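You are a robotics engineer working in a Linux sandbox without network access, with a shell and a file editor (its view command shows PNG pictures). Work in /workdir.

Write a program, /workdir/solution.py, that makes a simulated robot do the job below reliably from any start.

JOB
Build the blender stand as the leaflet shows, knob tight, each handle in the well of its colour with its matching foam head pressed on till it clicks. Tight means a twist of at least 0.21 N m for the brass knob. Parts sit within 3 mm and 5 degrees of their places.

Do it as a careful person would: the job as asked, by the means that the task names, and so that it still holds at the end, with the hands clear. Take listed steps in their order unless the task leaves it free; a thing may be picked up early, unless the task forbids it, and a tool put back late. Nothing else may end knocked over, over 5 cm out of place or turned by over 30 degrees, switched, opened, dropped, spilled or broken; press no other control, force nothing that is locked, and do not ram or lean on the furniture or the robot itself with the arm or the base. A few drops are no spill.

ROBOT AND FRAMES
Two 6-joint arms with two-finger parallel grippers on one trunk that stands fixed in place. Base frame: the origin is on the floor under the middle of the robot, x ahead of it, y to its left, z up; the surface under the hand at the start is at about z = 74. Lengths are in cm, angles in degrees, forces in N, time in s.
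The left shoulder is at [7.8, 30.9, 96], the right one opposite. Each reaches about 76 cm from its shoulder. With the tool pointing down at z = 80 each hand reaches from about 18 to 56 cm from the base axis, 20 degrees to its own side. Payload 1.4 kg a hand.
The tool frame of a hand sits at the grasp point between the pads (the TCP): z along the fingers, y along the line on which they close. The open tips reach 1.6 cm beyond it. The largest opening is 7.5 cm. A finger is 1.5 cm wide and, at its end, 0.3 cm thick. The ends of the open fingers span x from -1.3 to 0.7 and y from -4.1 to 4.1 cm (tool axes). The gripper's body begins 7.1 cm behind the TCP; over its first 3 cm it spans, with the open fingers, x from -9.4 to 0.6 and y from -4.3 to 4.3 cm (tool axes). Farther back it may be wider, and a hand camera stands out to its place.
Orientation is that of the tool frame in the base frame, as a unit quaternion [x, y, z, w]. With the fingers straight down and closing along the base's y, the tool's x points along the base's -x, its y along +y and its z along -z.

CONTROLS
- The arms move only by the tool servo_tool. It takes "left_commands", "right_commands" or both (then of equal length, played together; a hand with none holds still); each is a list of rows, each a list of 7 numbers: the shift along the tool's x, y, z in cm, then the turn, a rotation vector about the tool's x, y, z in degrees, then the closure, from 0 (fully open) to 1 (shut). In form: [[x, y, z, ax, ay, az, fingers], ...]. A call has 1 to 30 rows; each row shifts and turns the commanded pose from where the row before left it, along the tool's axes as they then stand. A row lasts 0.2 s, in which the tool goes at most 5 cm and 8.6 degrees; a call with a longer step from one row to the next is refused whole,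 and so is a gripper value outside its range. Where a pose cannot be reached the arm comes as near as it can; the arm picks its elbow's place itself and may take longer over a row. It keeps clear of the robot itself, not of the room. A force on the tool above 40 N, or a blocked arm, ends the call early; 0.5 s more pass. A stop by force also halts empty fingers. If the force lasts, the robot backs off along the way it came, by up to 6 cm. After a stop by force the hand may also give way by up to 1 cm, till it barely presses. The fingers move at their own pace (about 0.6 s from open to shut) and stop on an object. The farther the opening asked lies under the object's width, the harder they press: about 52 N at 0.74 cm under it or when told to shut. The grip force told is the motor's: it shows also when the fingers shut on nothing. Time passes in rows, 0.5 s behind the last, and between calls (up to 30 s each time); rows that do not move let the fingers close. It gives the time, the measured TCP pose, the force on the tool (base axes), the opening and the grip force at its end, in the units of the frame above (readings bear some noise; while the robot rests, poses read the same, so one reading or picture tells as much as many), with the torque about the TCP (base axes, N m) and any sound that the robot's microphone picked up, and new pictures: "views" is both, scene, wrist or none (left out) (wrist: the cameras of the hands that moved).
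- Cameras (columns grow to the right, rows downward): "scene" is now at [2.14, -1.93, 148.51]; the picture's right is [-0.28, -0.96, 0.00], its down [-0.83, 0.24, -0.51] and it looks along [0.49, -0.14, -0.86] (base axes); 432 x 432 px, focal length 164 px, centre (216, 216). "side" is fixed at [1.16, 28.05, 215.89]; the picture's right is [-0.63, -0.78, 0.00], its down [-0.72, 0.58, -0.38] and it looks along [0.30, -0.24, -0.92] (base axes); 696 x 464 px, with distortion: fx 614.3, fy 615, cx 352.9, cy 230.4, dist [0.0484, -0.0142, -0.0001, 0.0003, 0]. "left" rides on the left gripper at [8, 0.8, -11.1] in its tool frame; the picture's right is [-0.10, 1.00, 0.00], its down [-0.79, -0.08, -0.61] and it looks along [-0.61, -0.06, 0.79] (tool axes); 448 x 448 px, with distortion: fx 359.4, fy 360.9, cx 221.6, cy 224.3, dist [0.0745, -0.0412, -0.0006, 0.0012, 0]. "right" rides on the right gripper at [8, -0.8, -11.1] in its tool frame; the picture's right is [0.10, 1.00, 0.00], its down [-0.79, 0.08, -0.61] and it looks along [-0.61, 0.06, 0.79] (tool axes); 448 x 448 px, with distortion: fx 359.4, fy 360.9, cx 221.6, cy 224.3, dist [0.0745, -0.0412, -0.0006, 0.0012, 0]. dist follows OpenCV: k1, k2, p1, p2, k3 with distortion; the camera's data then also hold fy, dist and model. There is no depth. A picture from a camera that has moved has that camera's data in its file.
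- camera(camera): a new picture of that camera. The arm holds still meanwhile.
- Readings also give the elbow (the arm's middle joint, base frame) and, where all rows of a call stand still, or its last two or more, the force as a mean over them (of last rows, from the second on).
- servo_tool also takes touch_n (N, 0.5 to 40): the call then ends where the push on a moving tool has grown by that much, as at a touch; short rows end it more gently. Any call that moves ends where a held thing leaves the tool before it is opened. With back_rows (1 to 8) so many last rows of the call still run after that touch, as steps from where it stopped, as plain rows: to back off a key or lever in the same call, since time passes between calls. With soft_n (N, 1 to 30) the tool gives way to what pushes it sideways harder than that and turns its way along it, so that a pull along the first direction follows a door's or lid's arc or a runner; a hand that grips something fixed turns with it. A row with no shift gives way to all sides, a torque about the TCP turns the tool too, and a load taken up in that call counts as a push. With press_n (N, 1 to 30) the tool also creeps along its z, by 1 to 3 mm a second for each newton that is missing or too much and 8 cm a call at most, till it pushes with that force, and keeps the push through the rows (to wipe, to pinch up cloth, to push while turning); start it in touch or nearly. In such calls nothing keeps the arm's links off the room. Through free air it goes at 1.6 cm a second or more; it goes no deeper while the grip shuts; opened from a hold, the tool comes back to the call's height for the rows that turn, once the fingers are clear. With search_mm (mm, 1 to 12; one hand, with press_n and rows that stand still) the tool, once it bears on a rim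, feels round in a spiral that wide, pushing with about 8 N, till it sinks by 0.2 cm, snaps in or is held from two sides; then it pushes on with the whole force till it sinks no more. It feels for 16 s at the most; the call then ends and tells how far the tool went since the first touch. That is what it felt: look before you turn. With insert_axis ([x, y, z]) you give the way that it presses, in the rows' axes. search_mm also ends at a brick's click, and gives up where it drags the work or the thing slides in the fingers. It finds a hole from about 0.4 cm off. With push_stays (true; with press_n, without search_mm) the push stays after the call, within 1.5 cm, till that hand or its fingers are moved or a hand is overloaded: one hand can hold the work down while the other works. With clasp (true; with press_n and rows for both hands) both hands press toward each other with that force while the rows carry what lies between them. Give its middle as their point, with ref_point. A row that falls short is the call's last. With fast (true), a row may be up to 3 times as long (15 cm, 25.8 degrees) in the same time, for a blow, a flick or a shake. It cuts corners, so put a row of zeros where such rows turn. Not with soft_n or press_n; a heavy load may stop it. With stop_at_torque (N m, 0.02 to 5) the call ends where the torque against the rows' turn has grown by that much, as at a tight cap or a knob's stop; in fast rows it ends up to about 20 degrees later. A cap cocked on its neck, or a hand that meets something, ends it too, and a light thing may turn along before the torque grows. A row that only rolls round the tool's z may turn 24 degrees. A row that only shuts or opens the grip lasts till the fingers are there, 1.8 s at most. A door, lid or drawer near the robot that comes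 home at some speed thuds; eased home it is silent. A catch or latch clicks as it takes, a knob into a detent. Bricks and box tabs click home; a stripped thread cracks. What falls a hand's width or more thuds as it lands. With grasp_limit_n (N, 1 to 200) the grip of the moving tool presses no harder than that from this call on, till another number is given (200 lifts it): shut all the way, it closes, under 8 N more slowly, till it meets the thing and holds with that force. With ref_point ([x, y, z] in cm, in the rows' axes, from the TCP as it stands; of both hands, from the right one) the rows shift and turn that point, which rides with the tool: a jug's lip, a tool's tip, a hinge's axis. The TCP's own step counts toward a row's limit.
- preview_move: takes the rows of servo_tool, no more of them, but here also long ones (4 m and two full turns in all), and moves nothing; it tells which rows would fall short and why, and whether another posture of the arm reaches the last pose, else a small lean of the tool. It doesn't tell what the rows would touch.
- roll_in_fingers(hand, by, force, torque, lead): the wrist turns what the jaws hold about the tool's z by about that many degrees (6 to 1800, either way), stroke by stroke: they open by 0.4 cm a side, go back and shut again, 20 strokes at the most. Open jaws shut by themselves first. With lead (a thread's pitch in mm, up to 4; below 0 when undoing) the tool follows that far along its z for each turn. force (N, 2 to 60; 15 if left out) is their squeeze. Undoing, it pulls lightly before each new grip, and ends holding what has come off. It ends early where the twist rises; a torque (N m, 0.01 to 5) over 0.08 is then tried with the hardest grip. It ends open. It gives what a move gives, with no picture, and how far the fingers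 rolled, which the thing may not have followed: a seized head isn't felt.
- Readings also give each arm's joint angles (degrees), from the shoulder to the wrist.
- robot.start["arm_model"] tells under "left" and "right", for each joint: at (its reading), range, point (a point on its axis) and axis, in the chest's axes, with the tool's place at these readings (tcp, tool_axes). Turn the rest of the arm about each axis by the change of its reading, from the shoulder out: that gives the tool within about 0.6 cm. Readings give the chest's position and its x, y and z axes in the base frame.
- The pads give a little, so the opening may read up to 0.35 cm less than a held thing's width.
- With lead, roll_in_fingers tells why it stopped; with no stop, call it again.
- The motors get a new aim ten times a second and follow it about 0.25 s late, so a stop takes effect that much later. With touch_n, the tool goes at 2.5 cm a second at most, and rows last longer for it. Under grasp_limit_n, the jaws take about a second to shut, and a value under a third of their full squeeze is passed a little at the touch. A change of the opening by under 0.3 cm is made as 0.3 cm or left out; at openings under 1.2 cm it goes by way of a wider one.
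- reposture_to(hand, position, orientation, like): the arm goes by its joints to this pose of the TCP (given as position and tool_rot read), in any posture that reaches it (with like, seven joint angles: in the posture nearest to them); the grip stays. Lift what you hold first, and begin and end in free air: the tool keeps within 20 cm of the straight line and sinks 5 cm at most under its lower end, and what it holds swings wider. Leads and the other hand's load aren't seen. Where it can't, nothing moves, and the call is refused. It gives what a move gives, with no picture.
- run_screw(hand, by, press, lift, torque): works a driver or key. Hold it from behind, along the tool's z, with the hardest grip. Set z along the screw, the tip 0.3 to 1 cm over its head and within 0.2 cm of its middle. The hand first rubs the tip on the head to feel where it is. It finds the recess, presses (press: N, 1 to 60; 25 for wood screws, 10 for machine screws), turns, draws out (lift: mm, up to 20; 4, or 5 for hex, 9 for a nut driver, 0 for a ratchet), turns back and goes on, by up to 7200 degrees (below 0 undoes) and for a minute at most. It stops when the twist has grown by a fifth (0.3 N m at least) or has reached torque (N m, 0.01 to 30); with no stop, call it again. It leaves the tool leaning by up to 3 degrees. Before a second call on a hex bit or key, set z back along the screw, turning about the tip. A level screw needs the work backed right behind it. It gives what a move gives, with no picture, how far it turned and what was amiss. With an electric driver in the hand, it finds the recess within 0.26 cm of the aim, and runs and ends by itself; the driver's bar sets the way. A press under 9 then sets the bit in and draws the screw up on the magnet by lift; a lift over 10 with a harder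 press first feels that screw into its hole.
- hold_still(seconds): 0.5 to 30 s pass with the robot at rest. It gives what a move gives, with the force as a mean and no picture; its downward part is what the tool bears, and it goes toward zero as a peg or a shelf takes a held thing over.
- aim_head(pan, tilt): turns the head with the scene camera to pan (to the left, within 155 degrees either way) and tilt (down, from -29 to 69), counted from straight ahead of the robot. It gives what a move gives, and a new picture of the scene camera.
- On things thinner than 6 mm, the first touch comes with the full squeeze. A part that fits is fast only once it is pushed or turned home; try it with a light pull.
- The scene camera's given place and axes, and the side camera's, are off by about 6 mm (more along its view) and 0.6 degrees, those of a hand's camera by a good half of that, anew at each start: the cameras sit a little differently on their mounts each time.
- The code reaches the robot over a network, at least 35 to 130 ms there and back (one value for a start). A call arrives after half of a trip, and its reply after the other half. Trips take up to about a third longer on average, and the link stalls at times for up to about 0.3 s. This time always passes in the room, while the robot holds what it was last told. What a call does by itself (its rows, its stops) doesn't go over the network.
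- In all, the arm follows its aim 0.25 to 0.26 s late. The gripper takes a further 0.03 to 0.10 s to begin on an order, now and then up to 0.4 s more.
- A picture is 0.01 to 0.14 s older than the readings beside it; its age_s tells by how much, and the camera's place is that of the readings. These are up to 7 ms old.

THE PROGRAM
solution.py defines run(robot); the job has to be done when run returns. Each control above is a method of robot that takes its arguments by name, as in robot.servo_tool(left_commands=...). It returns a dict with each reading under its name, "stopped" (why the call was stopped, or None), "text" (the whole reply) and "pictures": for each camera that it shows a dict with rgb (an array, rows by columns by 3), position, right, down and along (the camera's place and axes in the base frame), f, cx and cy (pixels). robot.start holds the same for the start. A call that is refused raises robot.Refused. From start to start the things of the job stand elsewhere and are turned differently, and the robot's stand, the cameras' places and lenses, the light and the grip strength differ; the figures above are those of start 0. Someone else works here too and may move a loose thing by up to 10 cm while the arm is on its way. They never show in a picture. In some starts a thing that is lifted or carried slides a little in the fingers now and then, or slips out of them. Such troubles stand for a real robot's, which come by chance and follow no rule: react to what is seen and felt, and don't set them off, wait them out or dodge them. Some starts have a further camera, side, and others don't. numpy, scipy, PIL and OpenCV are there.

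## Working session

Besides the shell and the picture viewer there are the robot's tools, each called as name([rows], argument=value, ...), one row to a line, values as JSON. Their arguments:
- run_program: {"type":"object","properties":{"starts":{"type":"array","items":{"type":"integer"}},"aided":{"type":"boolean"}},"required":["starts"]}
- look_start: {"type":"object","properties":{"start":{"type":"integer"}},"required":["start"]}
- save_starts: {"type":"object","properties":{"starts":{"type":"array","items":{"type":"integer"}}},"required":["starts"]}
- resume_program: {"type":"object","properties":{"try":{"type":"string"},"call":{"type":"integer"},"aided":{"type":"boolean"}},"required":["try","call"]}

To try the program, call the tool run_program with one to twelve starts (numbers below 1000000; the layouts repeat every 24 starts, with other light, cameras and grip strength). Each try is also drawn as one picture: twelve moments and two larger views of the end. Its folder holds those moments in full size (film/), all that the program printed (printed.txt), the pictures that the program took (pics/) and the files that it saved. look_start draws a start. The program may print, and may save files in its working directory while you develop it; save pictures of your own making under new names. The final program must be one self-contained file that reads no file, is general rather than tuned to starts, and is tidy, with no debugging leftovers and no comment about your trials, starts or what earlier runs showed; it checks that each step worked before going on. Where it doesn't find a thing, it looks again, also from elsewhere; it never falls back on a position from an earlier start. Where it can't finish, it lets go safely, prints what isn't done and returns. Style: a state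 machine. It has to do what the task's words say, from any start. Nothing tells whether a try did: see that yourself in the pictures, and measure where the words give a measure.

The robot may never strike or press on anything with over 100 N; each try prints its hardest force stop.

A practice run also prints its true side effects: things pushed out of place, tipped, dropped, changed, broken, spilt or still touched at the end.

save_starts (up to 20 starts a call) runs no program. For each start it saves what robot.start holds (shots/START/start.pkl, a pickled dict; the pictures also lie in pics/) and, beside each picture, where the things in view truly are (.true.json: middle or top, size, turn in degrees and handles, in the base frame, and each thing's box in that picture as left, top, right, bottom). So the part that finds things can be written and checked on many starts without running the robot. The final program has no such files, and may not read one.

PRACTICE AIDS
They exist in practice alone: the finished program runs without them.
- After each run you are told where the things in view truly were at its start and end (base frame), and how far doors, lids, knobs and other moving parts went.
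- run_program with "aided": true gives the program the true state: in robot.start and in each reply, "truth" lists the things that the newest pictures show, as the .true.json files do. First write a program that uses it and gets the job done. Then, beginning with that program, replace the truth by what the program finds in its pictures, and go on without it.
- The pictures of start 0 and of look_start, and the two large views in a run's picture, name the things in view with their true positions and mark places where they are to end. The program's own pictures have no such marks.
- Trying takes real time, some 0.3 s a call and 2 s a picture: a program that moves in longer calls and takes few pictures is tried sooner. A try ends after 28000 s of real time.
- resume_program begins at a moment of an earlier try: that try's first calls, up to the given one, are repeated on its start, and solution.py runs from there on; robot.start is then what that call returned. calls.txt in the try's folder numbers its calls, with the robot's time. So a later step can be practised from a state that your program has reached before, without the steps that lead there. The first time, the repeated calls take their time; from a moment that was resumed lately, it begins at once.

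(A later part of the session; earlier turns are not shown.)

```bash
cd /workdir && cat src/j_seat.py src/j_scout.py
```

```text
# ---------------------------------------------------------------------------------------------- putting a part in

FLEX = 0.022  # cm that the hand gives, unseen by the joints, for each newton
WELL_MOUTH = 0.7  # how high above its seat a handle stands if it misses its well
PITCH, TIGHT = 0.1, 0.35  # of the stud: cm a turn, and the twist in N m to which the knob is turned
PECKS = ((0, 0, 0), (0, 0, 0), (1, 0, 0), (-1, 0, 0), (0, 1, 2), (0, -1, -2), (0, 0, 0), (1.4, 1, -3), (-1.4, 1, 3),
         (1.4, -1, 3), (-1.4, -1, -3))  # where to try a mouth: ahead, to the left (in steps of PECK) and twisted
PECK = 0.12


class Fitter:
    """Guides the part in one hand into its place, while the other hand's camera looks on."""

    def __init__(self, scout, arm, place):
        self.scout, self.rig, self.bench, self.arm = scout, scout.rig, scout.bench, arm
        self.part, self.aside, self.on_plate = arm.load.part, pose(), inverse(scout.bench.plate) @ place

    @property
    def place(self):
        return self.bench.plate @ self.on_plate

    def tool_for(self, rise):
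        """The tool's pose that holds the part so high above its place."""
        return shifted(self.place @ self.aside, rise * Z) @ inverse(self.arm.load.pose)

    def rise(self):
        return (self.arm.tool @ self.arm.load.pose)[2, 3] - self.place[2, 3] + FLEX * max(self.arm.force[2] - 2, 0)

    def call_observer(self):
        """Brings the other hand's camera to look at the mouth of the place, across this hand's line of sight."""
        arm, part = self.arm, self.part
        observer, mouth = self.rig.other(arm), self.place[:3, 3] + part.entry * Z
        ahead = heading(mouth - (arm.tool @ arm.mount)[:3, 3])
        hiders = hand_shapes(self.tool_for(part.entry), arm.gap) + self.bench.hiders(("post", *part.mates))
        arm.claims = [arm.angles_for(self.tool_for(rise)) for rise in (-0.5, part.entry / 2, part.entry + 4)]
        try:
            viewpoint = self.scout.viewpoint(observer, mouth, 27, 68, across(ahead), hiders,
                                             [mouth + 0.8 * Z, *(mouth + ring(1.2, 0.3, 4))])
        finally:
            arm.claims = []
        log("observer", wrap(heading(mouth - (viewpoint @ observer.mount)[:3, 3]) - ahead), (viewpoint @ observer.mount)[:3, 3] - mouth)  # dev
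        self.scout.go(observer, viewpoint)

    def sight(self):
        """Looks at the held part and the stand, and notes how the part is held. Gives how far it is from its place."""
        arm, part, bench = self.arm, self.part, self.bench
        held, planned = (part.shape, arm.tool @ arm.load.pose), self.tool_for(0)
        views, slack = self.scout.anchored(self.rig.look(arm, self.rig.other(arm)), self.place[:3, 3] + part.entry * Z, [held])
        if part.kind == "handle":
            self.find_hole(views, slack, held)
        elif part.kind == "head":
            self.find_pin(views, slack, held)
        was = arm.tool @ arm.load.pose  # dev
        found = measure_held(bench, arm, views, [0.3, 0.3, 0.3, 3, 4, 3], slack)
        show("sight", views, part.shape, found.pose, bench.hiders())  # dev
        log("  sight: change", step_to(was, found.pose), "share", found.share, found.count, "at", step_to(self.place, found.pose), slack)  # dev
        change = step_to(planned, self.tool_for(0))
        shift, angle = np.linalg.norm(change[:3]), np.linalg.norm(change[3:])
        cramped = angle > 3 and not np.isfinite(self.scout.planner.seat_costs(arm, part, self.tool_for(0)[None])[0])
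        if shift > 1.8 or angle > 12 or cramped:
            raise Trouble(f"the {part.name} or the stand has shifted")
        return step_to(self.place, found.pose)

    def find_hole(self, views, slack, held):
        """A handle's place lies between its well and the hole in the disc, which has some play on the post."""
        bench, disc = self.bench, self.bench.parts["disc"]
        sights = [(view, hiders + [held]) for view, hiders in sights_of(bench, views, disc)]
        found = fit(sights, disc.shape, disc.pose, disc.pose, [0.03, 0.03, 0.03, 0.1, 0.1, 1], (5, 3, 2), slack)
        if found.share > 0.5:
            disc.pose = found.pose
        holes = apply(inverse(bench.plate) @ disc.pose, [well(colour) for colour in COLOURS])
        self.on_plate[:2, 3] = (self.part.seat + holes[cdist(holes, [self.part.seat]).argmin()])[:2] / 2

    def find_pin(self, views, slack, held):
        """A head's place is on its handle, which may lean a little in its well."""
        bench, handle = self.bench, self.bench.parts[self.part.mates[0]]
        sights = [(view, hiders + [held]) for view, hiders in sights_of(bench, views, handle)]
        found = refit(sights, handle.shape, handle.pose, bench.seat(handle), [0.05, 0.05, 0.1, 1.5, 1.5, 0.01], slack)
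        log("  handle", step_to(bench.seat(handle), found.pose)[:5], found.share, found.count)  # dev
        if found.share < 0.35:
            raise Trouble(f"the {handle.name} isn't seen in its well")
        handle.pose, top = found.pose, apply(found.pose, COLLAR_TOP * Z)
        self.on_plate[:3, 3] = np.minimum(apply(inverse(bench.plate), top), [np.inf, np.inf, self.part.seat[2] + 0.2])
        for k, sight in enumerate(sights):
            if slack[k] == UNANCHORED:
                slack[k] = anchor(sight, handle.shape, handle.pose, top)

    def lower(self, rise, step, limit=np.inf, learn=0.3):
        """Lowers the part in steps to a height above its place; tells whether it got there without pushing too hard."""
        arm, start, foot = self.arm, self.rise(), self.arm.load.pose[:3, 3]
        for height in np.linspace(start, rise, math.ceil(abs(start - rise) / step) + 1)[1:]:
            self.rig.steer(arm, self.tool_for(height), foot, 0)
            log("   to %.2f" % height, step_to(shifted(self.place, height * Z), arm.tool @ arm.load.pose), "F", arm.force, "T", arm.torque, "rise", self.rise())  # dev
            if arm.force[2] > limit:
                return False
            if arm.force[2] < 4:
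                arm.learn(self.tool_for(height), foot, learn)
        return True

    def touch_down(self):
        if self.lower(min(self.rise(), 1.2), 0.6, 14):
            self.lower(-0.9, 0.3, 6)

    def pecks(self, mouth):
        """Lifts the part clear of a mouth for one try after the other, each after a new look and a little aside."""
        ahead = about(Z, heading(self.place[:3, 3] - self.arm.kinematics.root) - heading(self.place[:3, 0]))
        for count, (x, y, twist) in enumerate(PECKS):
            self.aside = pose(ahead @ [x * PECK, y * PECK, 0], about(Z, twist * self.part.square))
            if count:
                log("  PECK", count)  # dev
                self.lower(mouth + 0.8, 0.6)
                self.sight()
            yield count
        raise Trouble(f"the {self.part.name} doesn't go into its place")

    def enter(self, mouth, depth, limit):
        """Takes the part from above a mouth to a depth in it."""
        for _ in self.pecks(mouth):
            if self.rise() > mouth - depth and self.lower(mouth + 0.3, 0.3, limit):
                self.lower(mouth - depth - 0.6, 0.25, limit)
            if self.rise() < mouth - depth:
                break
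        self.aside = pose(self.aside[:3, 3] / 2)

    def slide_on(self):
        """Takes a part with a square bore down the post."""
        self.enter(POST_TOP - self.part.seat[2], 0.7, 11)
        drop = self.part.drop(self.arm.tool[2, 2])
        self.lower(drop if drop else -0.3, 0.6, 12, 0.15)

    def sink(self):
        """Takes a handle through its hole in the disc and into its well."""
        self.enter(self.part.entry, 0.7, 7)
        self.lower(min(self.rise(), WELL_MOUTH + 0.7), 0.6, 9, 0.15)
        self.enter(WELL_MOUTH, 0.27, 7)
        self.lower(-0.5, 0.3, 6)

    def press_on(self):
        """Sets a head on its pin and presses it home."""
        arm, part = self.arm, self.part
        for count in self.pecks(part.entry):
            if self.lower(min(self.rise(), part.entry + 0.3), 0.3, 6):
                self.lower(-0.4, 0.2, 5)
            unloaded = arm.aim
            try:
                self.press(10 + count / 2)
                if count > 2 and not part.fast and arm.force[2] > 25:
                    part.fast = (abs(self.sight()[:5]) < [0.25, 0.25, 0.15, 6, 6]).all()
            finally:
                self.rig.play(arm, arm.spread([arm.aim, unloaded], 0.4, 2))
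            if part.fast:
                return

    def press(self, gentle):
        """Presses a head till it clicks. It would tip over on the pin's end, so there the push stays gentle."""
        arm, base, miss = self.arm, self.arm.aim, None
        for force in range(4, 52, 4):
            if self.part.fast or arm.force[2] > 30 or arm.force[2] > gentle and self.rise() > 0.45 and miss is None:
                return
            if arm.force[2] > gentle + 2 and miss is None:
                miss = self.sight()
                if miss[2] > 0.4 or np.hypot(*miss[:2]) > 0.2:
                    return
            self.rig.play(arm, [base + arm.push(force, arm.angles)])
            log("   press", force, step_to(self.place, arm.tool @ arm.load.pose), "F", arm.force, "gap", arm.gap, "rise", self.rise())  # dev


class Turner:
    """Turns the knob on its stud, stroke by stroke."""

    def __init__(self, rig, planner, arm, tool):
        self.rig, self.arm, self.part = rig, arm, planner.bench.parts["knob"]
        self.axis, self.tool, self.yaw, self.turned = planner.bench.seat(self.part)[:3, 3], tool, 0.0, 0.0
        self.drags = [0.1]  # the twist that the joints' friction feigns
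        yaws = np.arange(-60.0, 61, 5)
        tools = self.tools(yaws)
        free = planner.hold_costs(arm, tools, self.part.width + RELEASE_ROOM, 0, ("knob", *self.part.mates)) < 7
        blocked = np.r_[-65, yaws[~free & (yaws != 0)], 65]
        self.end, self.start = blocked[blocked < 0].max() + 5, blocked[blocked > 0].min() - 5
        log("  turner", self.start, self.end)  # dev
        if self.start - self.end < 10:
            raise Trouble("no room to turn the knob")

    def tools(self, yaws):
        return pose(self.axis - self.turned / 360 * PITCH * Z, about(Z, yaws)) @ pose(-self.axis) @ self.tool

    def twist(self):
        """The torque about the stud against the hand's turn."""
        return (self.arm.torque + np.cross((self.arm.tool[:3, 3] - self.axis) / 100, self.arm.force))[2]

    def swing(self, yaw, step, force=0, **options):
        """Turns the hand about the stud. Pressing down with a force keeps the stand from turning along."""
        arm, yaws = self.arm, np.linspace(self.yaw, yaw, math.ceil(abs(yaw - self.yaw) / step) + 2)[1:]
        knots = arm.spread([arm.angles, *arm.kinematics.solve(self.tools(yaws))[0]], 1.0, step)
        aims = [aim + arm.push(force, angles) for aim, angles in zip([arm.aim] + arm.aims_for(knots[1:]), knots)]
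        try:
            if force:
                self.rig.play(arm, aims[:1], 0)
            self.rig.play(arm, aims[1:], **options)
        finally:
            self.yaw = turn_of(arm.tool[:3, :3] @ self.tool[:3, :3].T)[2]

    def regrip(self, force):
        self.rig.play(self.arm, self.arm.aims_for(self.arm.angles_for(self.tools(self.yaw))[None]), 0)
        self.rig.grip(self.arm, self.part.width + RELEASE_ROOM, rows=1)
        self.swing(self.start, 7)
        self.arm.learn(self.tools(self.start), PAD, 0.3)
        self.rig.steer(self.arm, self.tools(self.start))
        self.rig.grip(self.arm, 0, force, rows=1)
        if not self.part.fills(self.arm.gap):
            raise Trouble("the fingers missed the knob")

    def stroke(self):
        """Turns on till the stroke ends; tells whether the twist has grown before that."""
        start, stopped = self.yaw, False
        try:
            self.swing(self.end, 6, 12, stop_at_torque=0.16)
            self.drags.append(self.twist())
        except Stopped as stop:
            if "torque" not in str(stop):
                raise
            stopped = True
        self.turned += start - self.yaw
        self.part.fast = self.part.fast or self.turned > 180
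        log("  stroke", self.turned, stopped, "twist", self.twist(), "F", self.arm.force, "miss", step_to(self.tools(self.yaw), self.arm.tool), "gap", self.arm.gap)  # dev
        return stopped

    def wring(self):
        """Turns on by small steps while pressing hard; tells whether the knob has got tight."""
        arm, press, drag, twists = self.arm, self.arm.push(26, self.arm.angles), max(np.median(self.drags), 0.1), [0]
        self.rig.play(arm, [arm.aim + press * share for share in (0.4, 0.7, 1)])
        for yaw in np.arange(self.yaw, max(self.end, self.yaw - 26), -0.7):
            aim, = arm.aims_for(arm.angles_for(self.tools(yaw))[None])
            self.rig.play(arm, [aim + press])
            twists.append(self.twist() - drag)
            if min(twists[-2:]) > TIGHT:
                break
        log("  wring", twists, "drag", drag, "F", arm.force, "turned", self.yaw - turn_of(arm.tool[:3, :3] @ self.tool[:3, :3].T)[2], "miss", step_to(self.tools(yaw), arm.tool))  # dev
        self.rig.play(arm, [aim + press / 2, aim])
        self.yaw = yaw
        return min(twists[-2:]) > TIGHT or np.median(twists[-9:]) > 0.8 * TIGHT

    def tighten(self):
        """Runs the knob down with a light grip, and makes it tight with the hardest."""
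        self.rig.grip(self.arm, 0, LIGHT_GRIP, rows=1)
        for _ in range(math.ceil(9 * 360 / (self.start - self.end)) + 8):
            if self.stroke():
                self.regrip(FULL_GRIP)
                if self.wring():
                    return
            self.regrip(LIGHT_GRIP)
        raise Trouble("the knob doesn't get tight")


# ---------------------------------------------------------------------------------------------- looking around

# places to look at, in the plate's frame on an arm's own side: x, y, distance, slope of the view, its turn outward
SURVEY = ((-17, 12, 38, 20, 0), (-17, 32, 38, 20, 0), (-4, 34, 36, 25, 20), (10, 34, 36, 35, 0), (10, 16, 34, 35, 0),
          (-6, 18, 36, 25, 30))
ROUND_THE_PLATE = ((0, 0, 30, 25, 0), (0, 0, 30, 35, 45), (0, 0, 32, 60, 35), (0, 0, 30, 55, 0), (0, 0, 32, 60, -35),
                   (0, 0, 30, 35, -50))


def parking(arm):
    return pose([26, 45 * SIDE[arm.hand], 103], attitude(30 * SIDE[arm.hand], 10))


def facing(yaw, scale):
    """A cost for the yaws of a camera that should face one way."""
    return lambda yaws: (wrap(yaws - yaw) / scale) ** 2


def across(yaw):
    """A cost for the yaws of a camera that should look across a direction, from either side."""
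    return lambda yaws: excess(abs(abs(wrap(yaws - yaw)) - 90) - 15, 18)


class Scout:
    """Moves the arms through free air, and finds things with their cameras."""

    def __init__(self, rig, bench, planner):
        self.rig, self.bench, self.planner = rig, bench, planner

    def go(self, arm, goal, pace=3.0, rest=2):
        up, across, down = self.planner.route(arm, goal)
        self.rig.follow(arm, [*up[1:], *across[1:], *down[1:]], pace, rest)

    def park(self, arm):
        if np.linalg.norm(step_to(arm.tool, parking(arm))) > 5:
            self.go(arm, parking(arm), rest=0)

    def viewpoint(self, arm, *wish):
        options = self.planner.viewpoints(arm, *wish)
        if not options:
            raise Trouble(f"no place for the {arm.hand} camera")
        return options[0][1]

    def look_at(self, arm, *wish):
        self.go(arm, self.viewpoint(arm, *wish), rest=1)
        return self.rig.look(arm)[0]

    def nearest_arm(self, point):
        return min(self.rig.arms, key=lambda arm: np.linalg.norm(arm.kinematics.root - point))

    def sweep(self, stops):
        """Pictures of places beside the plate, from one arm after the other."""
        shots = []
        for arm in self.rig.arms:
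            self.park(self.rig.other(arm))
            for x, y, distance, slope, aside in stops:
                point = apply(self.bench.plate, [x, y * SIDE[arm.hand], 0])
                yaw = heading(point - arm.kinematics.root) + aside * SIDE[arm.hand]
                self.go(arm, self.viewpoint(arm, point, distance, slope, facing(yaw, 20)), rest=1)
                picture = self.rig.pictures(arm)[0]
                shots.append(Shot(arm, arm.read, arm.gap, picture))
        return shots

    def inspect(self, part, rough):
        """Two close looks at where a part should be. Gives its fitted pose, or None if it isn't there."""
        bench, point = self.bench, apply(rough, part.height / 2 * Z)
        arm, hiders = self.nearest_arm(point), bench.hiders((part.name, "post"))
        self.park(self.rig.other(arm))
        distance = 20 + part.radius + 0.7 * part.height
        views = [self.look_at(arm, point, distance, 10, lambda yaws: 0, hiders)]
        first, along = heading(point - views[0].eye), heading(rough[:3, 2])

        def yaw_cost(yaws):
            if part.square and slope_of(rough) > 30:
                return (wrap(yaws - along, 180) / 20) ** 2
            return excess(45 - abs(wrap(yaws - first)), 20)

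        views.append(self.look_at(arm, point, distance, 50, yaw_cost, hiders))
        clean = unexplained(bench, views, part)
        options = [(0, rough[:3, 3], rough[:3, 2]), polish(bench, clean, part, rough[:3, 3], rough[:3, 2], (0.3, 0.25, 0.15)),
                   search_at(bench, clean, part, point, [0])]

        def weighed(option):
            found = measure(bench, views, part, pose(option[1], swing(Z, option[2])))
            return found, likeness(clean, part, found.pose[None, :3, 3], found.pose[None, :3, 2])[0]

        fits = [weighed(option) for option in options]
        if max(found.share + score for found, score in fits) < 1.75:
            fits += [weighed(search_at(bench, clean, part, point, [slope])) for slope in slopes_of(part)]
        found, score = max(fits, key=lambda pair: pair[0].share + pair[1])
        log("inspect", part.name, found.pose[:3, 3], "slope", slope_of(found.pose), "yaw", heading(found.pose[:3, 0]), "share", found.share, found.count, "like", score, [slope_of(f.pose) for f, s in fits], [f.share + s for f, s in fits])  # dev
        show("inspect", views, part.shape, found.pose)  # dev
        doubtful = part.reversible and found.share + score < 1.55 and not bore_seen(views, part, found.pose)
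        sunk = found.pose[2, 3] - part.depth(found.pose[:3, 2]) < bench.floor(found.pose[:3, 3], -2) - 1
        if (doubtful or sunk) and not bench.over_seat(part, found.pose):
            return None
        return found.pose if found.share > 0.5 and found.count >= 25 and score > max(0.4, 1.1 - found.share) else None

    def anchored(self, views, point, hiders=()):
        """Some pictures, set right by the stand near a point, and how many pixels each may still be off."""
        follow_stand(self.bench, views, hiders)
        sights, stand = stand_in(self.bench, views, hiders)
        return views, [anchor(sight, stand, self.bench.plate, point) for sight in sights]

    def witness(self, part):
        """Whether a part is seen in its seat from the side, by one hand's camera or else by the other's."""
        point = apply(self.bench.seat(part), part.grip * Z)
        hiders = self.bench.hiders((part.name, *part.mates))
        for arm in sorted(self.rig.arms, key=lambda arm: np.linalg.norm(arm.kinematics.root - point)):
            self.park(self.rig.other(arm))
            self.go(arm, self.viewpoint(arm, point, 28, 62, lambda yaws: 0, hiders))
            if confirm(self.bench, *self.anchored(self.rig.look(arm), point), part):
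                return True
        return False

    def hunt(self, part, near):
        """Looks for a part round a place, then on the whole table. Gives its fitted pose, or None."""
        seat = self.bench.seat(part)
        for rise in (0.3, part.entry) if near is not None and np.hypot(*(near - seat[:3, 3])[:2]) < 3 else ():
            found = self.inspect(part, shifted(seat, rise * Z))
            if found is not None:
                return found
        if near is not None:
            arm = self.nearest_arm(near)
            self.park(self.rig.other(arm))
            ahead = heading(near - arm.kinematics.root)
            views = [self.look_at(arm, np.r_[near[:2], MAT_TOP], 42, 25, facing(ahead + aside, 25)) for aside in (-45, 0, 45)]
            found = self.verify(part, views, near, 2)
            if found is not None:
                return found
        return self.verify(part, [view_of(shot) for shot in self.sweep(SURVEY + ROUND_THE_PLATE[:1])], None, 4)

    def verify(self, part, views, near, count):
        """Inspects the likeliest places of a part in some pictures."""
        tried = []
        for score, rough in search(self.bench, unexplained(self.bench, views, part), part, near):
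            if score > 0.3 and len(tried) < count and all(np.linalg.norm(rough[:3, 3] - spot) > 2 for spot in tried):
                log("seek", score, rough[:3, 3], slope_of(rough))  # dev
                tried.append(rough[:3, 3])
                found = self.inspect(part, rough)
                if found is not None:
                    return found
        return None
```

```bash
cd /workdir && cat src/g_measure.py src/g_find.py
```

```text
# ---------------------------------------------------------------------------------------------- measuring

UNANCHORED = 4.0  # pixels that a picture may be off if only the arm's joints tell where it was taken


def sights_of(bench, views, part):
    return [(view, view.hands + bench.hiders((part.name,))) for view in views]


def darkness(view, place, radii, height, order):
    """The pattern of dark spots that repeats so often round an axis: its phase is order times their angle."""
    points = np.array([ring(radius, height, 96) for radius in radii])
    pixels = view.project(apply(place, points))
    shown = sample(view.free, pixels) > 0.99
    values = sample(view.mask("bright"), pixels)
    values = (values[shown].mean() - values) * shown if shown.any() else 0 * values
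    return (values * np.exp(1j * order * np.arctan2(points[..., 1], points[..., 0]))).mean()


def keyed(part, place, views):
    """An upright part's pose spun so that its x axis is square to its bore."""
    def pattern(radii, height, order):
        return sum(darkness(view, on_bore(view, part, place)[0], radii, height, order) * view.pose[2, 2] ** 4 for view in views)

    spin = math.degrees(np.angle(-pattern((0.56, 0.6, 0.64), part.height, 4))) / 4
    if part.name == "disc":
        spin += wrap(math.degrees(np.angle(pattern((6.0, 6.2, 6.4), 0.6, 8))) / 8 - spin, 45)
    return place @ pose(rotation=about(Z, spin))


def measure(bench, views, part, rough):
    """Fits a loose part to close pictures from its rough pose."""
    sights, shape, place = sights_of(bench, views, part), part.outline, rough
    for spans in ((8, 5, 3), (3, 2)):
        pivot = nudged(place, np.r_[part.height / 2 * Z, 0, 0, 0])
        place = (found := fit(sights, shape, place, pivot, [0.4, 0.4, 0.4, 12, 12, 0.01], spans, 1.0)).pose
    if part.reversible and place[2, 2] < 0:
        place = place @ pose(part.height * Z, about(X, 180))
    floor = bench.floor(place[:3, 3])
    if slope_of(place) < (2 if part.name == "disc" else 9) and abs(place[2, 3] - floor) < 0.35:
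        upright = pose(np.r_[apply(place, part.height / 2 * Z)[:2], floor])
        standing = fit(sights, shape, upright, upright, [0.3, 0.3, 0.03, 0.05, 0.05, 0.01], (3, 2), 1.0)
        if standing.count > 0.9 * found.count:
            place, found = standing.pose, standing
    if part.square and slope_of(place) < 25:
        place = keyed(part, place, views)
        place = fit(sights, part.shape, place, place, [0.05, 0.05, 0.03, 0.1, 0.1, 4], (2.5, 2), 1.0).pose
    return found._replace(pose=place)


def stand_in(bench, views, extra):
    """The sights of the stand in some pictures, and its shape: the plate and what sits on the post."""
    stand, others = PLATE + POST, list(extra)
    for part in bench.parts.values():
        if part.seated and part.square:
            stand += part.shape.placed(inverse(bench.plate) @ part.pose)
        elif part.pose is not None:
            others.append((part.shape, part.pose))
    return [(view, view.hands + others) for view in views], stand


def follow_stand(bench, views, extra):
    """Notes it if some pictures show that the stand has slid or turned."""
    def seen_near(plate):
        sights, stand = stand_in(bench, views, extra)
        return refit(sights, stand, plate, plate, [0.5, 0.5, 0.01, 0.01, 0.01, 3], 2.5)

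    for _ in range(3):
        found = seen_near(bench.plate)
        if found.share < 0.55:
            spots = [spot_plate(view, bench.plate[:2, 3] - 12, bench.plate[:2, 3] + 12) for view in views]
            others = [seen_near(plate) for plate, score in spots if score > 2]
            log("  stand sought", found.share, found.count, [score for _, score in spots], [[f.share, f.count, step_to(bench.plate, f.pose)] for f in others])  # dev
            found = max([found] + [other for other in others if other.share > 0.55], key=lambda option: option.count)
        step = step_to(bench.plate, found.pose) * [1, 1, 0, 0, 0, 1]
        if found.share < 0.45 or found.spread[5, 5] > 0.4 ** 2 or np.hypot(*step[:2]) < 0.3 and abs(step[5]) < 1:
            return
        log("  stand moved", step, found.share, found.count)  # dev
        bench.move_stand(nudged(bench.plate, step))


def anchor(sight, shape, place, target):
    """Mends a camera's pose so that a shape is seen where it is; gives the pixels that it may still be off."""
    found = refit([sight], shape, place, pose(target), [0.2, 0.2, 0.2, 0.4, 0.4, 0.5])
    if found.share < 0.35 or found.count < 15:
        return UNANCHORED
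    sight[0].pose = place @ inverse(found.pose) @ sight[0].pose
    return 0.1


def measure_held(bench, arm, views, sigma, slack=0.05):
    """Notes how a part lies in a hand; sigma is along the tool's axes, at the pads."""
    part, held = arm.load
    sights, pads = sights_of(bench, views, part), arm.tool @ pose(PAD)
    found = refit(sights, part.known_shape, arm.tool @ held, pads, sigma, slack)
    if found.share < 0.68:
        x, z, tilt = (a.ravel() for a in np.meshgrid(np.arange(-1.6, 1.7, 0.4), np.arange(-1.6, 1.7, 0.4), np.arange(-40, 41, 8)))
        slid = pads @ pose(np.c_[x, 0 * x, z], about(Y, tilt)) @ pose(-PAD) @ held
        scores = likeness(views, part, slid[:, :3, 3], slid[:, :3, 2]) - 0.03 * np.hypot(np.hypot(x, z), tilt / 20)
        for start in slid[np.argsort(-scores)[:2]]:
            other = fit(sights, part.known_shape, start, pads, [0.3, 0.15, 0.3, 2, 8, 2], (10, 6, 3, 2), slack)
            log("  slid?", step_to(arm.tool @ held, other.pose), other.share, other.count, "was", found.share, found.count)  # dev
            if other.share > 0.6 and other.count > 1.15 * found.count:
                found = other
    if found.share < 0.4:
        show("held", views, part.shape, found.pose)  # dev
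        raise Trouble(f"the {part.name} isn't in the hand as it should be")
    arm.load = Load(part, inverse(arm.tool) @ found.pose)
    return found


def confirm(bench, views, slack, part):
    """Whether anchored pictures show a part in its seat."""
    loose = 0.15 if part.kind in ("handle", "head") else 0.03
    found = refit(sights_of(bench, views, part), part.shape, part.pose, pose(apply(part.pose, part.grip * Z)),
                  [loose, loose, 0.3, 10 * loose, 10 * loose, 2], slack)
    miss = apply(found.pose, part.height / 2 * Z) - apply(bench.seat(part), part.height / 2 * Z)
    log("check", part.name, miss, "slope", slope_of(found.pose), "yaw", wrap(heading(found.pose[:3, 0]) - heading(bench.plate[:3, 0]), 90), "share", found.share, found.count, "sz", found.spread[2, 2] ** 0.5, slack)  # dev
    show("check", views, part.shape, found.pose)  # dev
    if found.share < 0.45 or found.spread[2, 2] > 0.08 ** 2:
        return False
    if abs(miss[2]) > 0.28 or np.hypot(*miss[:2]) > 0.4 or slope_of(found.pose) > 5:
        return False
    part.pose = found.pose if part.kind in ("disc", "handle", "head") else part.pose
    return True


# ---------------------------------------------------------------------------------------------- finding the parts

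SURE = 0.72  # a likeness that leaves no doubt


def dot(a, b):
    return (a * b).sum(-1, keepdims=True)


def rim_of(part, feet, axes, sight, side):
    """Points round the outline of a part at each of many poses, and the outward directions there."""
    angles = np.radians(np.arange(15, 360, 30))[:, None]
    outward = np.cos(angles) * side + np.sin(angles) * np.cross(sight, side)
    radial = unit(outward - dot(outward, axes) * axes)
    corner = (dot(outward, axes) * part.profile[:, 1] + dot(outward, radial) * part.profile[:, 0]).argmax(-1)
    rim = feet + axes * part.profile[corner, 1:2] + radial * part.profile[corner, :1]
    walls = part.stations[(part.stations[:, 2] > 0.9) & (part.stations[:, 0] > part.radius / 3)]
    for sign in (1, -1):
        rim = np.concatenate([rim, feet + axes * walls[:, 1:2] + sign * side * walls[:, :1]], 1)
        outward = np.concatenate([outward, sign * side + 0 * walls[:, :1]], 1)
    return rim, outward


def likeness_in(view, part, feet, axes):
    """How well a picture shows a part at each of many poses, and how much of it is in view there.

    A coloured part has to fill its outline and no more. The white one is told by its edges and its shading.
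    """
    feet, axes, white = feet[:, None], axes[:, None], part.material == "white"
    sight = unit(feet + axes * part.height / 2 - view.eye)
    side = unit(np.cross(axes, sight) + 1e-6)
    rim, outward = rim_of(part, feet, axes, sight, side)
    gap = 0.2 if white else 0.25 + part.radius / 30
    outside = view.project(rim + gap * outward)
    shown = sample(view.free, outside)
    count = 12 if white else 6
    r, z, across, along, area, coloured = np.repeat(part.stations, count, 0).T[..., None]
    angles = np.tile(np.arange(0.5, count) * 2 * np.pi / count, len(part.stations))[:, None]
    radial = np.cos(angles) * side + np.sin(angles) * np.cross(axes, side)
    normals, pixels = radial * across + axes * along, view.project(feet + axes * z + radial * r * (1 if white else 0.85))
    weight = (np.maximum(-dot(normals, sight), 0) * area)[..., 0] * sample(view.free, pixels)

    def mean(values, weights=weight):
        return (values * weights).sum(1) / (weights.sum(1) + 1e-6)

    mask = view.mask(part.material)
    if white:
        value = view.mask("value")
        step = np.log((sample(value, view.project(rim - gap * outward)) + 0.08) / (sample(value, outside) + 0.08))
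        seen, lit = 255 * sample(value, pixels), (0.6 + 0.4 * normals[..., 2]) * coloured[:, 0]
        bright, seen, lit = mean(seen), seen - mean(seen)[:, None], lit - mean(lit)[:, None]
        shading = mean(seen * lit) / np.sqrt((mean(seen ** 2) + (0.08 * bright) ** 2) * mean(lit ** 2) + 1e-6)
        score = (0.6 * shading + 0.5 * mean(np.tanh(abs(step) / 0.15), shown)) * mean(sample(mask, pixels))
        return score * ramp(bright, 50, 80), shown.mean(1)
    seen = sample(mask, pixels)
    behind_wood = sample(view.mask("wood"), pixels) * (1 - seen) * (part.kind == "handle")
    body = mean(1 - abs(seen - coloured[:, 0]), weight * (1 - 0.75 * behind_wood)) * ramp(mean(seen), 0, 0.2)
    return body * (1 - mean(sample(mask, outside), shown)), shown.mean(1)


def likeness(views, part, feet, axes):
    """The same over several pictures; a near one counts more."""
    total, weights = 0, 1e-3
    for view in views:
        score, shown = likeness_in(view, part, feet, axes)
        weight = ramp(shown, 0.4, 1) * 30 / np.linalg.norm(feet - view.eye, axis=1)
        total, weights = total + score * weight, weights + weight
    return total / (weights + 0.12)


def on_bore(view, part, place):
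    """A part's pose shifted onto the mouth of its bore in a picture, and how dark that is against all of its rim."""
    height = part.height * (apply(inverse(place), view.eye)[2] > 0)
    shifts = level_grid((-0.5, -0.5), (0.51, 0.51), 0, 0.05).reshape(-1, 1, 3)
    light = np.array([sample(view.mask("bright"), view.project(apply(place, ring(radius, height, 16) + shifts)))
                      for radius in (0.3, 0.5, 0.72, 0.9)])
    best = (light[2:] - light[:2]).sum((0, 2)).argmax()
    return place @ pose(shifts[best, 0]), 1 - light[0, best].mean() / (np.sort(light[2:, best].max(0))[1] + 1e-6)


def bore_seen(views, part, place):
    """Whether some pictures show the mouth of a part's bore."""
    middle = apply(place, part.height / 2 * Z)
    darks = [on_bore(view, part, place)[1] for view in views if abs(unit(view.eye - middle) @ place[:3, 2]) > 0.5]
    log("  bore", darks)  # dev
    return max(darks, default=0) > 0.15


def best_views(views, point, count):
    """The nearest pictures that show a point."""
    showing = [view for view in views if sample(view.free, view.project(point[None])) > 0.99]
    return sorted(showing, key=lambda view: np.linalg.norm(view.eye - point))[:count]


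def seeds(bench, views, part, near=None):
    """Spots where the pictures agree on a part's material, just above the table or at its top if it stands."""
    spots = []
    for height in (0.9, part.height - 0.8) if part.height > 3 else (0.9,):
        points = bench.level(0)
        points[..., 2] = np.maximum(bench.floor(points), MAT_TOP) + height
        allowed = (bench.local(points)[..., 0] > bench.mat[0, 0] - 5) & (bench.to_leaflet(points) > -0.5)
        if near is not None:
            allowed &= np.linalg.norm(points[..., :2] - near[:2], axis=-1) < 14
        field = agreed(views, points, "odd" if part.material == "white" else part.material)
        size = max(0.5, part.radius / 2) / MAP_STEP
        field = (cv2.GaussianBlur(field, (0, 0), size) - 0.8 * cv2.GaussianBlur(field, (0, 0), 3.5 * size)) * allowed
        peaks = (field >= cv2.dilate(field, np.ones((7, 7)))) & (field > 0.04)
        spots += list(points[peaks][np.argsort(-field[peaks])[:12 if part.material in ("white", "wood") else 6]])
    return spots


def rest(bench, part, middles, axes):
    """The feet of a part that rests on what is under given middles."""
    feet = middles - axes * part.height / 2
    feet[:, 2] = bench.floor(middles) + part.depth(axes)
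    return feet


def polish(bench, views, part, foot, axis, spread):
    """A random search near a pose: spread gives its steps along the table, upward, and of the axis."""
    rng = np.random.default_rng(0)
    middle = foot + axis * part.height / 2
    for scale in (1, 0.7, 0.45, 0.3):
        noise = rng.normal(size=(120, 6)) * np.array(spread)[[0, 0, 1, 2, 2, 2]] * scale
        noise[0] = 0
        middles, axes = middle + noise[:, :3], unit(axis + noise[:, 3:])
        feet = middles - axes * part.height / 2
        feet[:, 2] = np.maximum(feet[:, 2], bench.floor(middles, -1.5) + part.depth(axes) - 0.15)
        feet[:, 2] = np.minimum(feet[:, 2], bench.floor(middles, 1.5) + part.depth(axes) + 0.15)
        scores = likeness(views, part, feet, axes)
        best = scores.argmax()
        middle, axis = feet[best] + axes[best] * part.height / 2, axes[best]
    return scores[best], feet[best], axis


def search_at(bench, views, part, seed, slopes):
    """The likeliest pose of a part through a spot, with its axis at one of some slopes from upright."""
    views = best_views(views, seed, 5)
    axes = np.vstack([about(Z, np.arange(0, 360, 20 if 0 < slope < 180 else 360)) @ about(Y, slope) @ Z
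                      for slope in slopes])
    offsets = level_grid((-0.8, -0.8), (0.9, 0.9), 0, 0.4 if len(axes) < 5 else 0.8).reshape(-1, 3)
    slides = np.arange(-3, 3.1, 1.5) if part.height > 6 and len(axes) > 5 else np.zeros(1)
    a, o, s = np.indices((len(axes), len(offsets), len(slides))).reshape(3, -1)
    feet = rest(bench, part, seed + offsets[o] + axes[a] * slides[s, None], axes[a])
    scores = likeness(views, part, feet, axes[a]) + np.zeros(len(a))
    best = scores.argmax()
    if scores[best] < 0.25:
        return scores[best], feet[best], axes[a[best]]
    return polish(bench, views, part, feet[best], axes[a[best]], (0.3, 0.25, 0.15 * (len(axes) > 1)))


def slopes_of(part):
    """The slopes from upright at which a part may come to rest."""
    return [] if part.name == "disc" else [45, 90] if part.reversible or part.height > 6 else [45, 90, 135, 180]


def search(bench, views, part, near=None):
    """The likeliest poses of a part in some pictures, as (score, pose), the best first."""
    def weighed(found, doubt):
        _, foot, axis = found
        place, middle = pose(foot, swing(Z, axis)), foot + axis * part.height / 2
        score = np.sum(likeness(best_views(views, middle, 6), part, foot[None], axis[None]))
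        room = bench.clearance(middle[None, None], min(part.radius, 0.6), (part.name,), False)
        return score - doubt - 0.3 * (room[0] < -0.3), place

    spots = seeds(bench, views, part, near)
    found = [weighed(search_at(bench, views, part, seed, [0]), 0) for seed in spots]
    if slopes_of(part) and max([score for score, _ in found] + [0]) < SURE:
        found += [weighed(search_at(bench, views, part, seed, slopes_of(part)), 0.04) for seed in spots
                  if seed[2] < bench.floor(seed) + 2]
    return sorted(found, key=lambda option: -option[0])


def unexplained(bench, views, part):
    """The pictures without the other things that might hide a part or pass for it."""
    others = [(other.shape, other.pose) for other in bench.parts.values() if other is not part
                            and other.pose is not None and part.material in (other.material, "white")]
    if part.material != "white":
        field = [(FIELDS[part.material], bench.plate)] if part.material in FIELDS and not bench.parts["disc"].seated else []
        return [view.without(others + field) for view in views]
    views = [view.without(others + bench.racks + [(PLATE, bench.plate), (POST, bench.plate)]) for view in views]
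    for view in views:
        view.masks["odd"] = bench.oddness(view)
    return views


def take_stock(bench, views):
    """Maps the table and finds all parts on it: first the tall ones and those that leave no doubt."""
    bench.find_mat(views)
    bench.find_leaflet(views)
    bench.find_racks(views)
    bench.clutter = []
    parts = sorted(bench.parts.values(), key=lambda part: (part.name == "sleeve", -max(part.height, 2 * part.radius)))
    for least in (SURE, 0.2):
        for part in parts:
            if part.pose is None:
                found = search(bench, unexplained(bench, views, part), part)
                if found and found[0][0] > least:
                    part.pose = found[0][1]
                    log("found", part.name, found[0][0], part.middle, slope_of(part.pose))  # dev
            if part.name in ("disc", "spacer"):
                bench.find_cloth(views)
```

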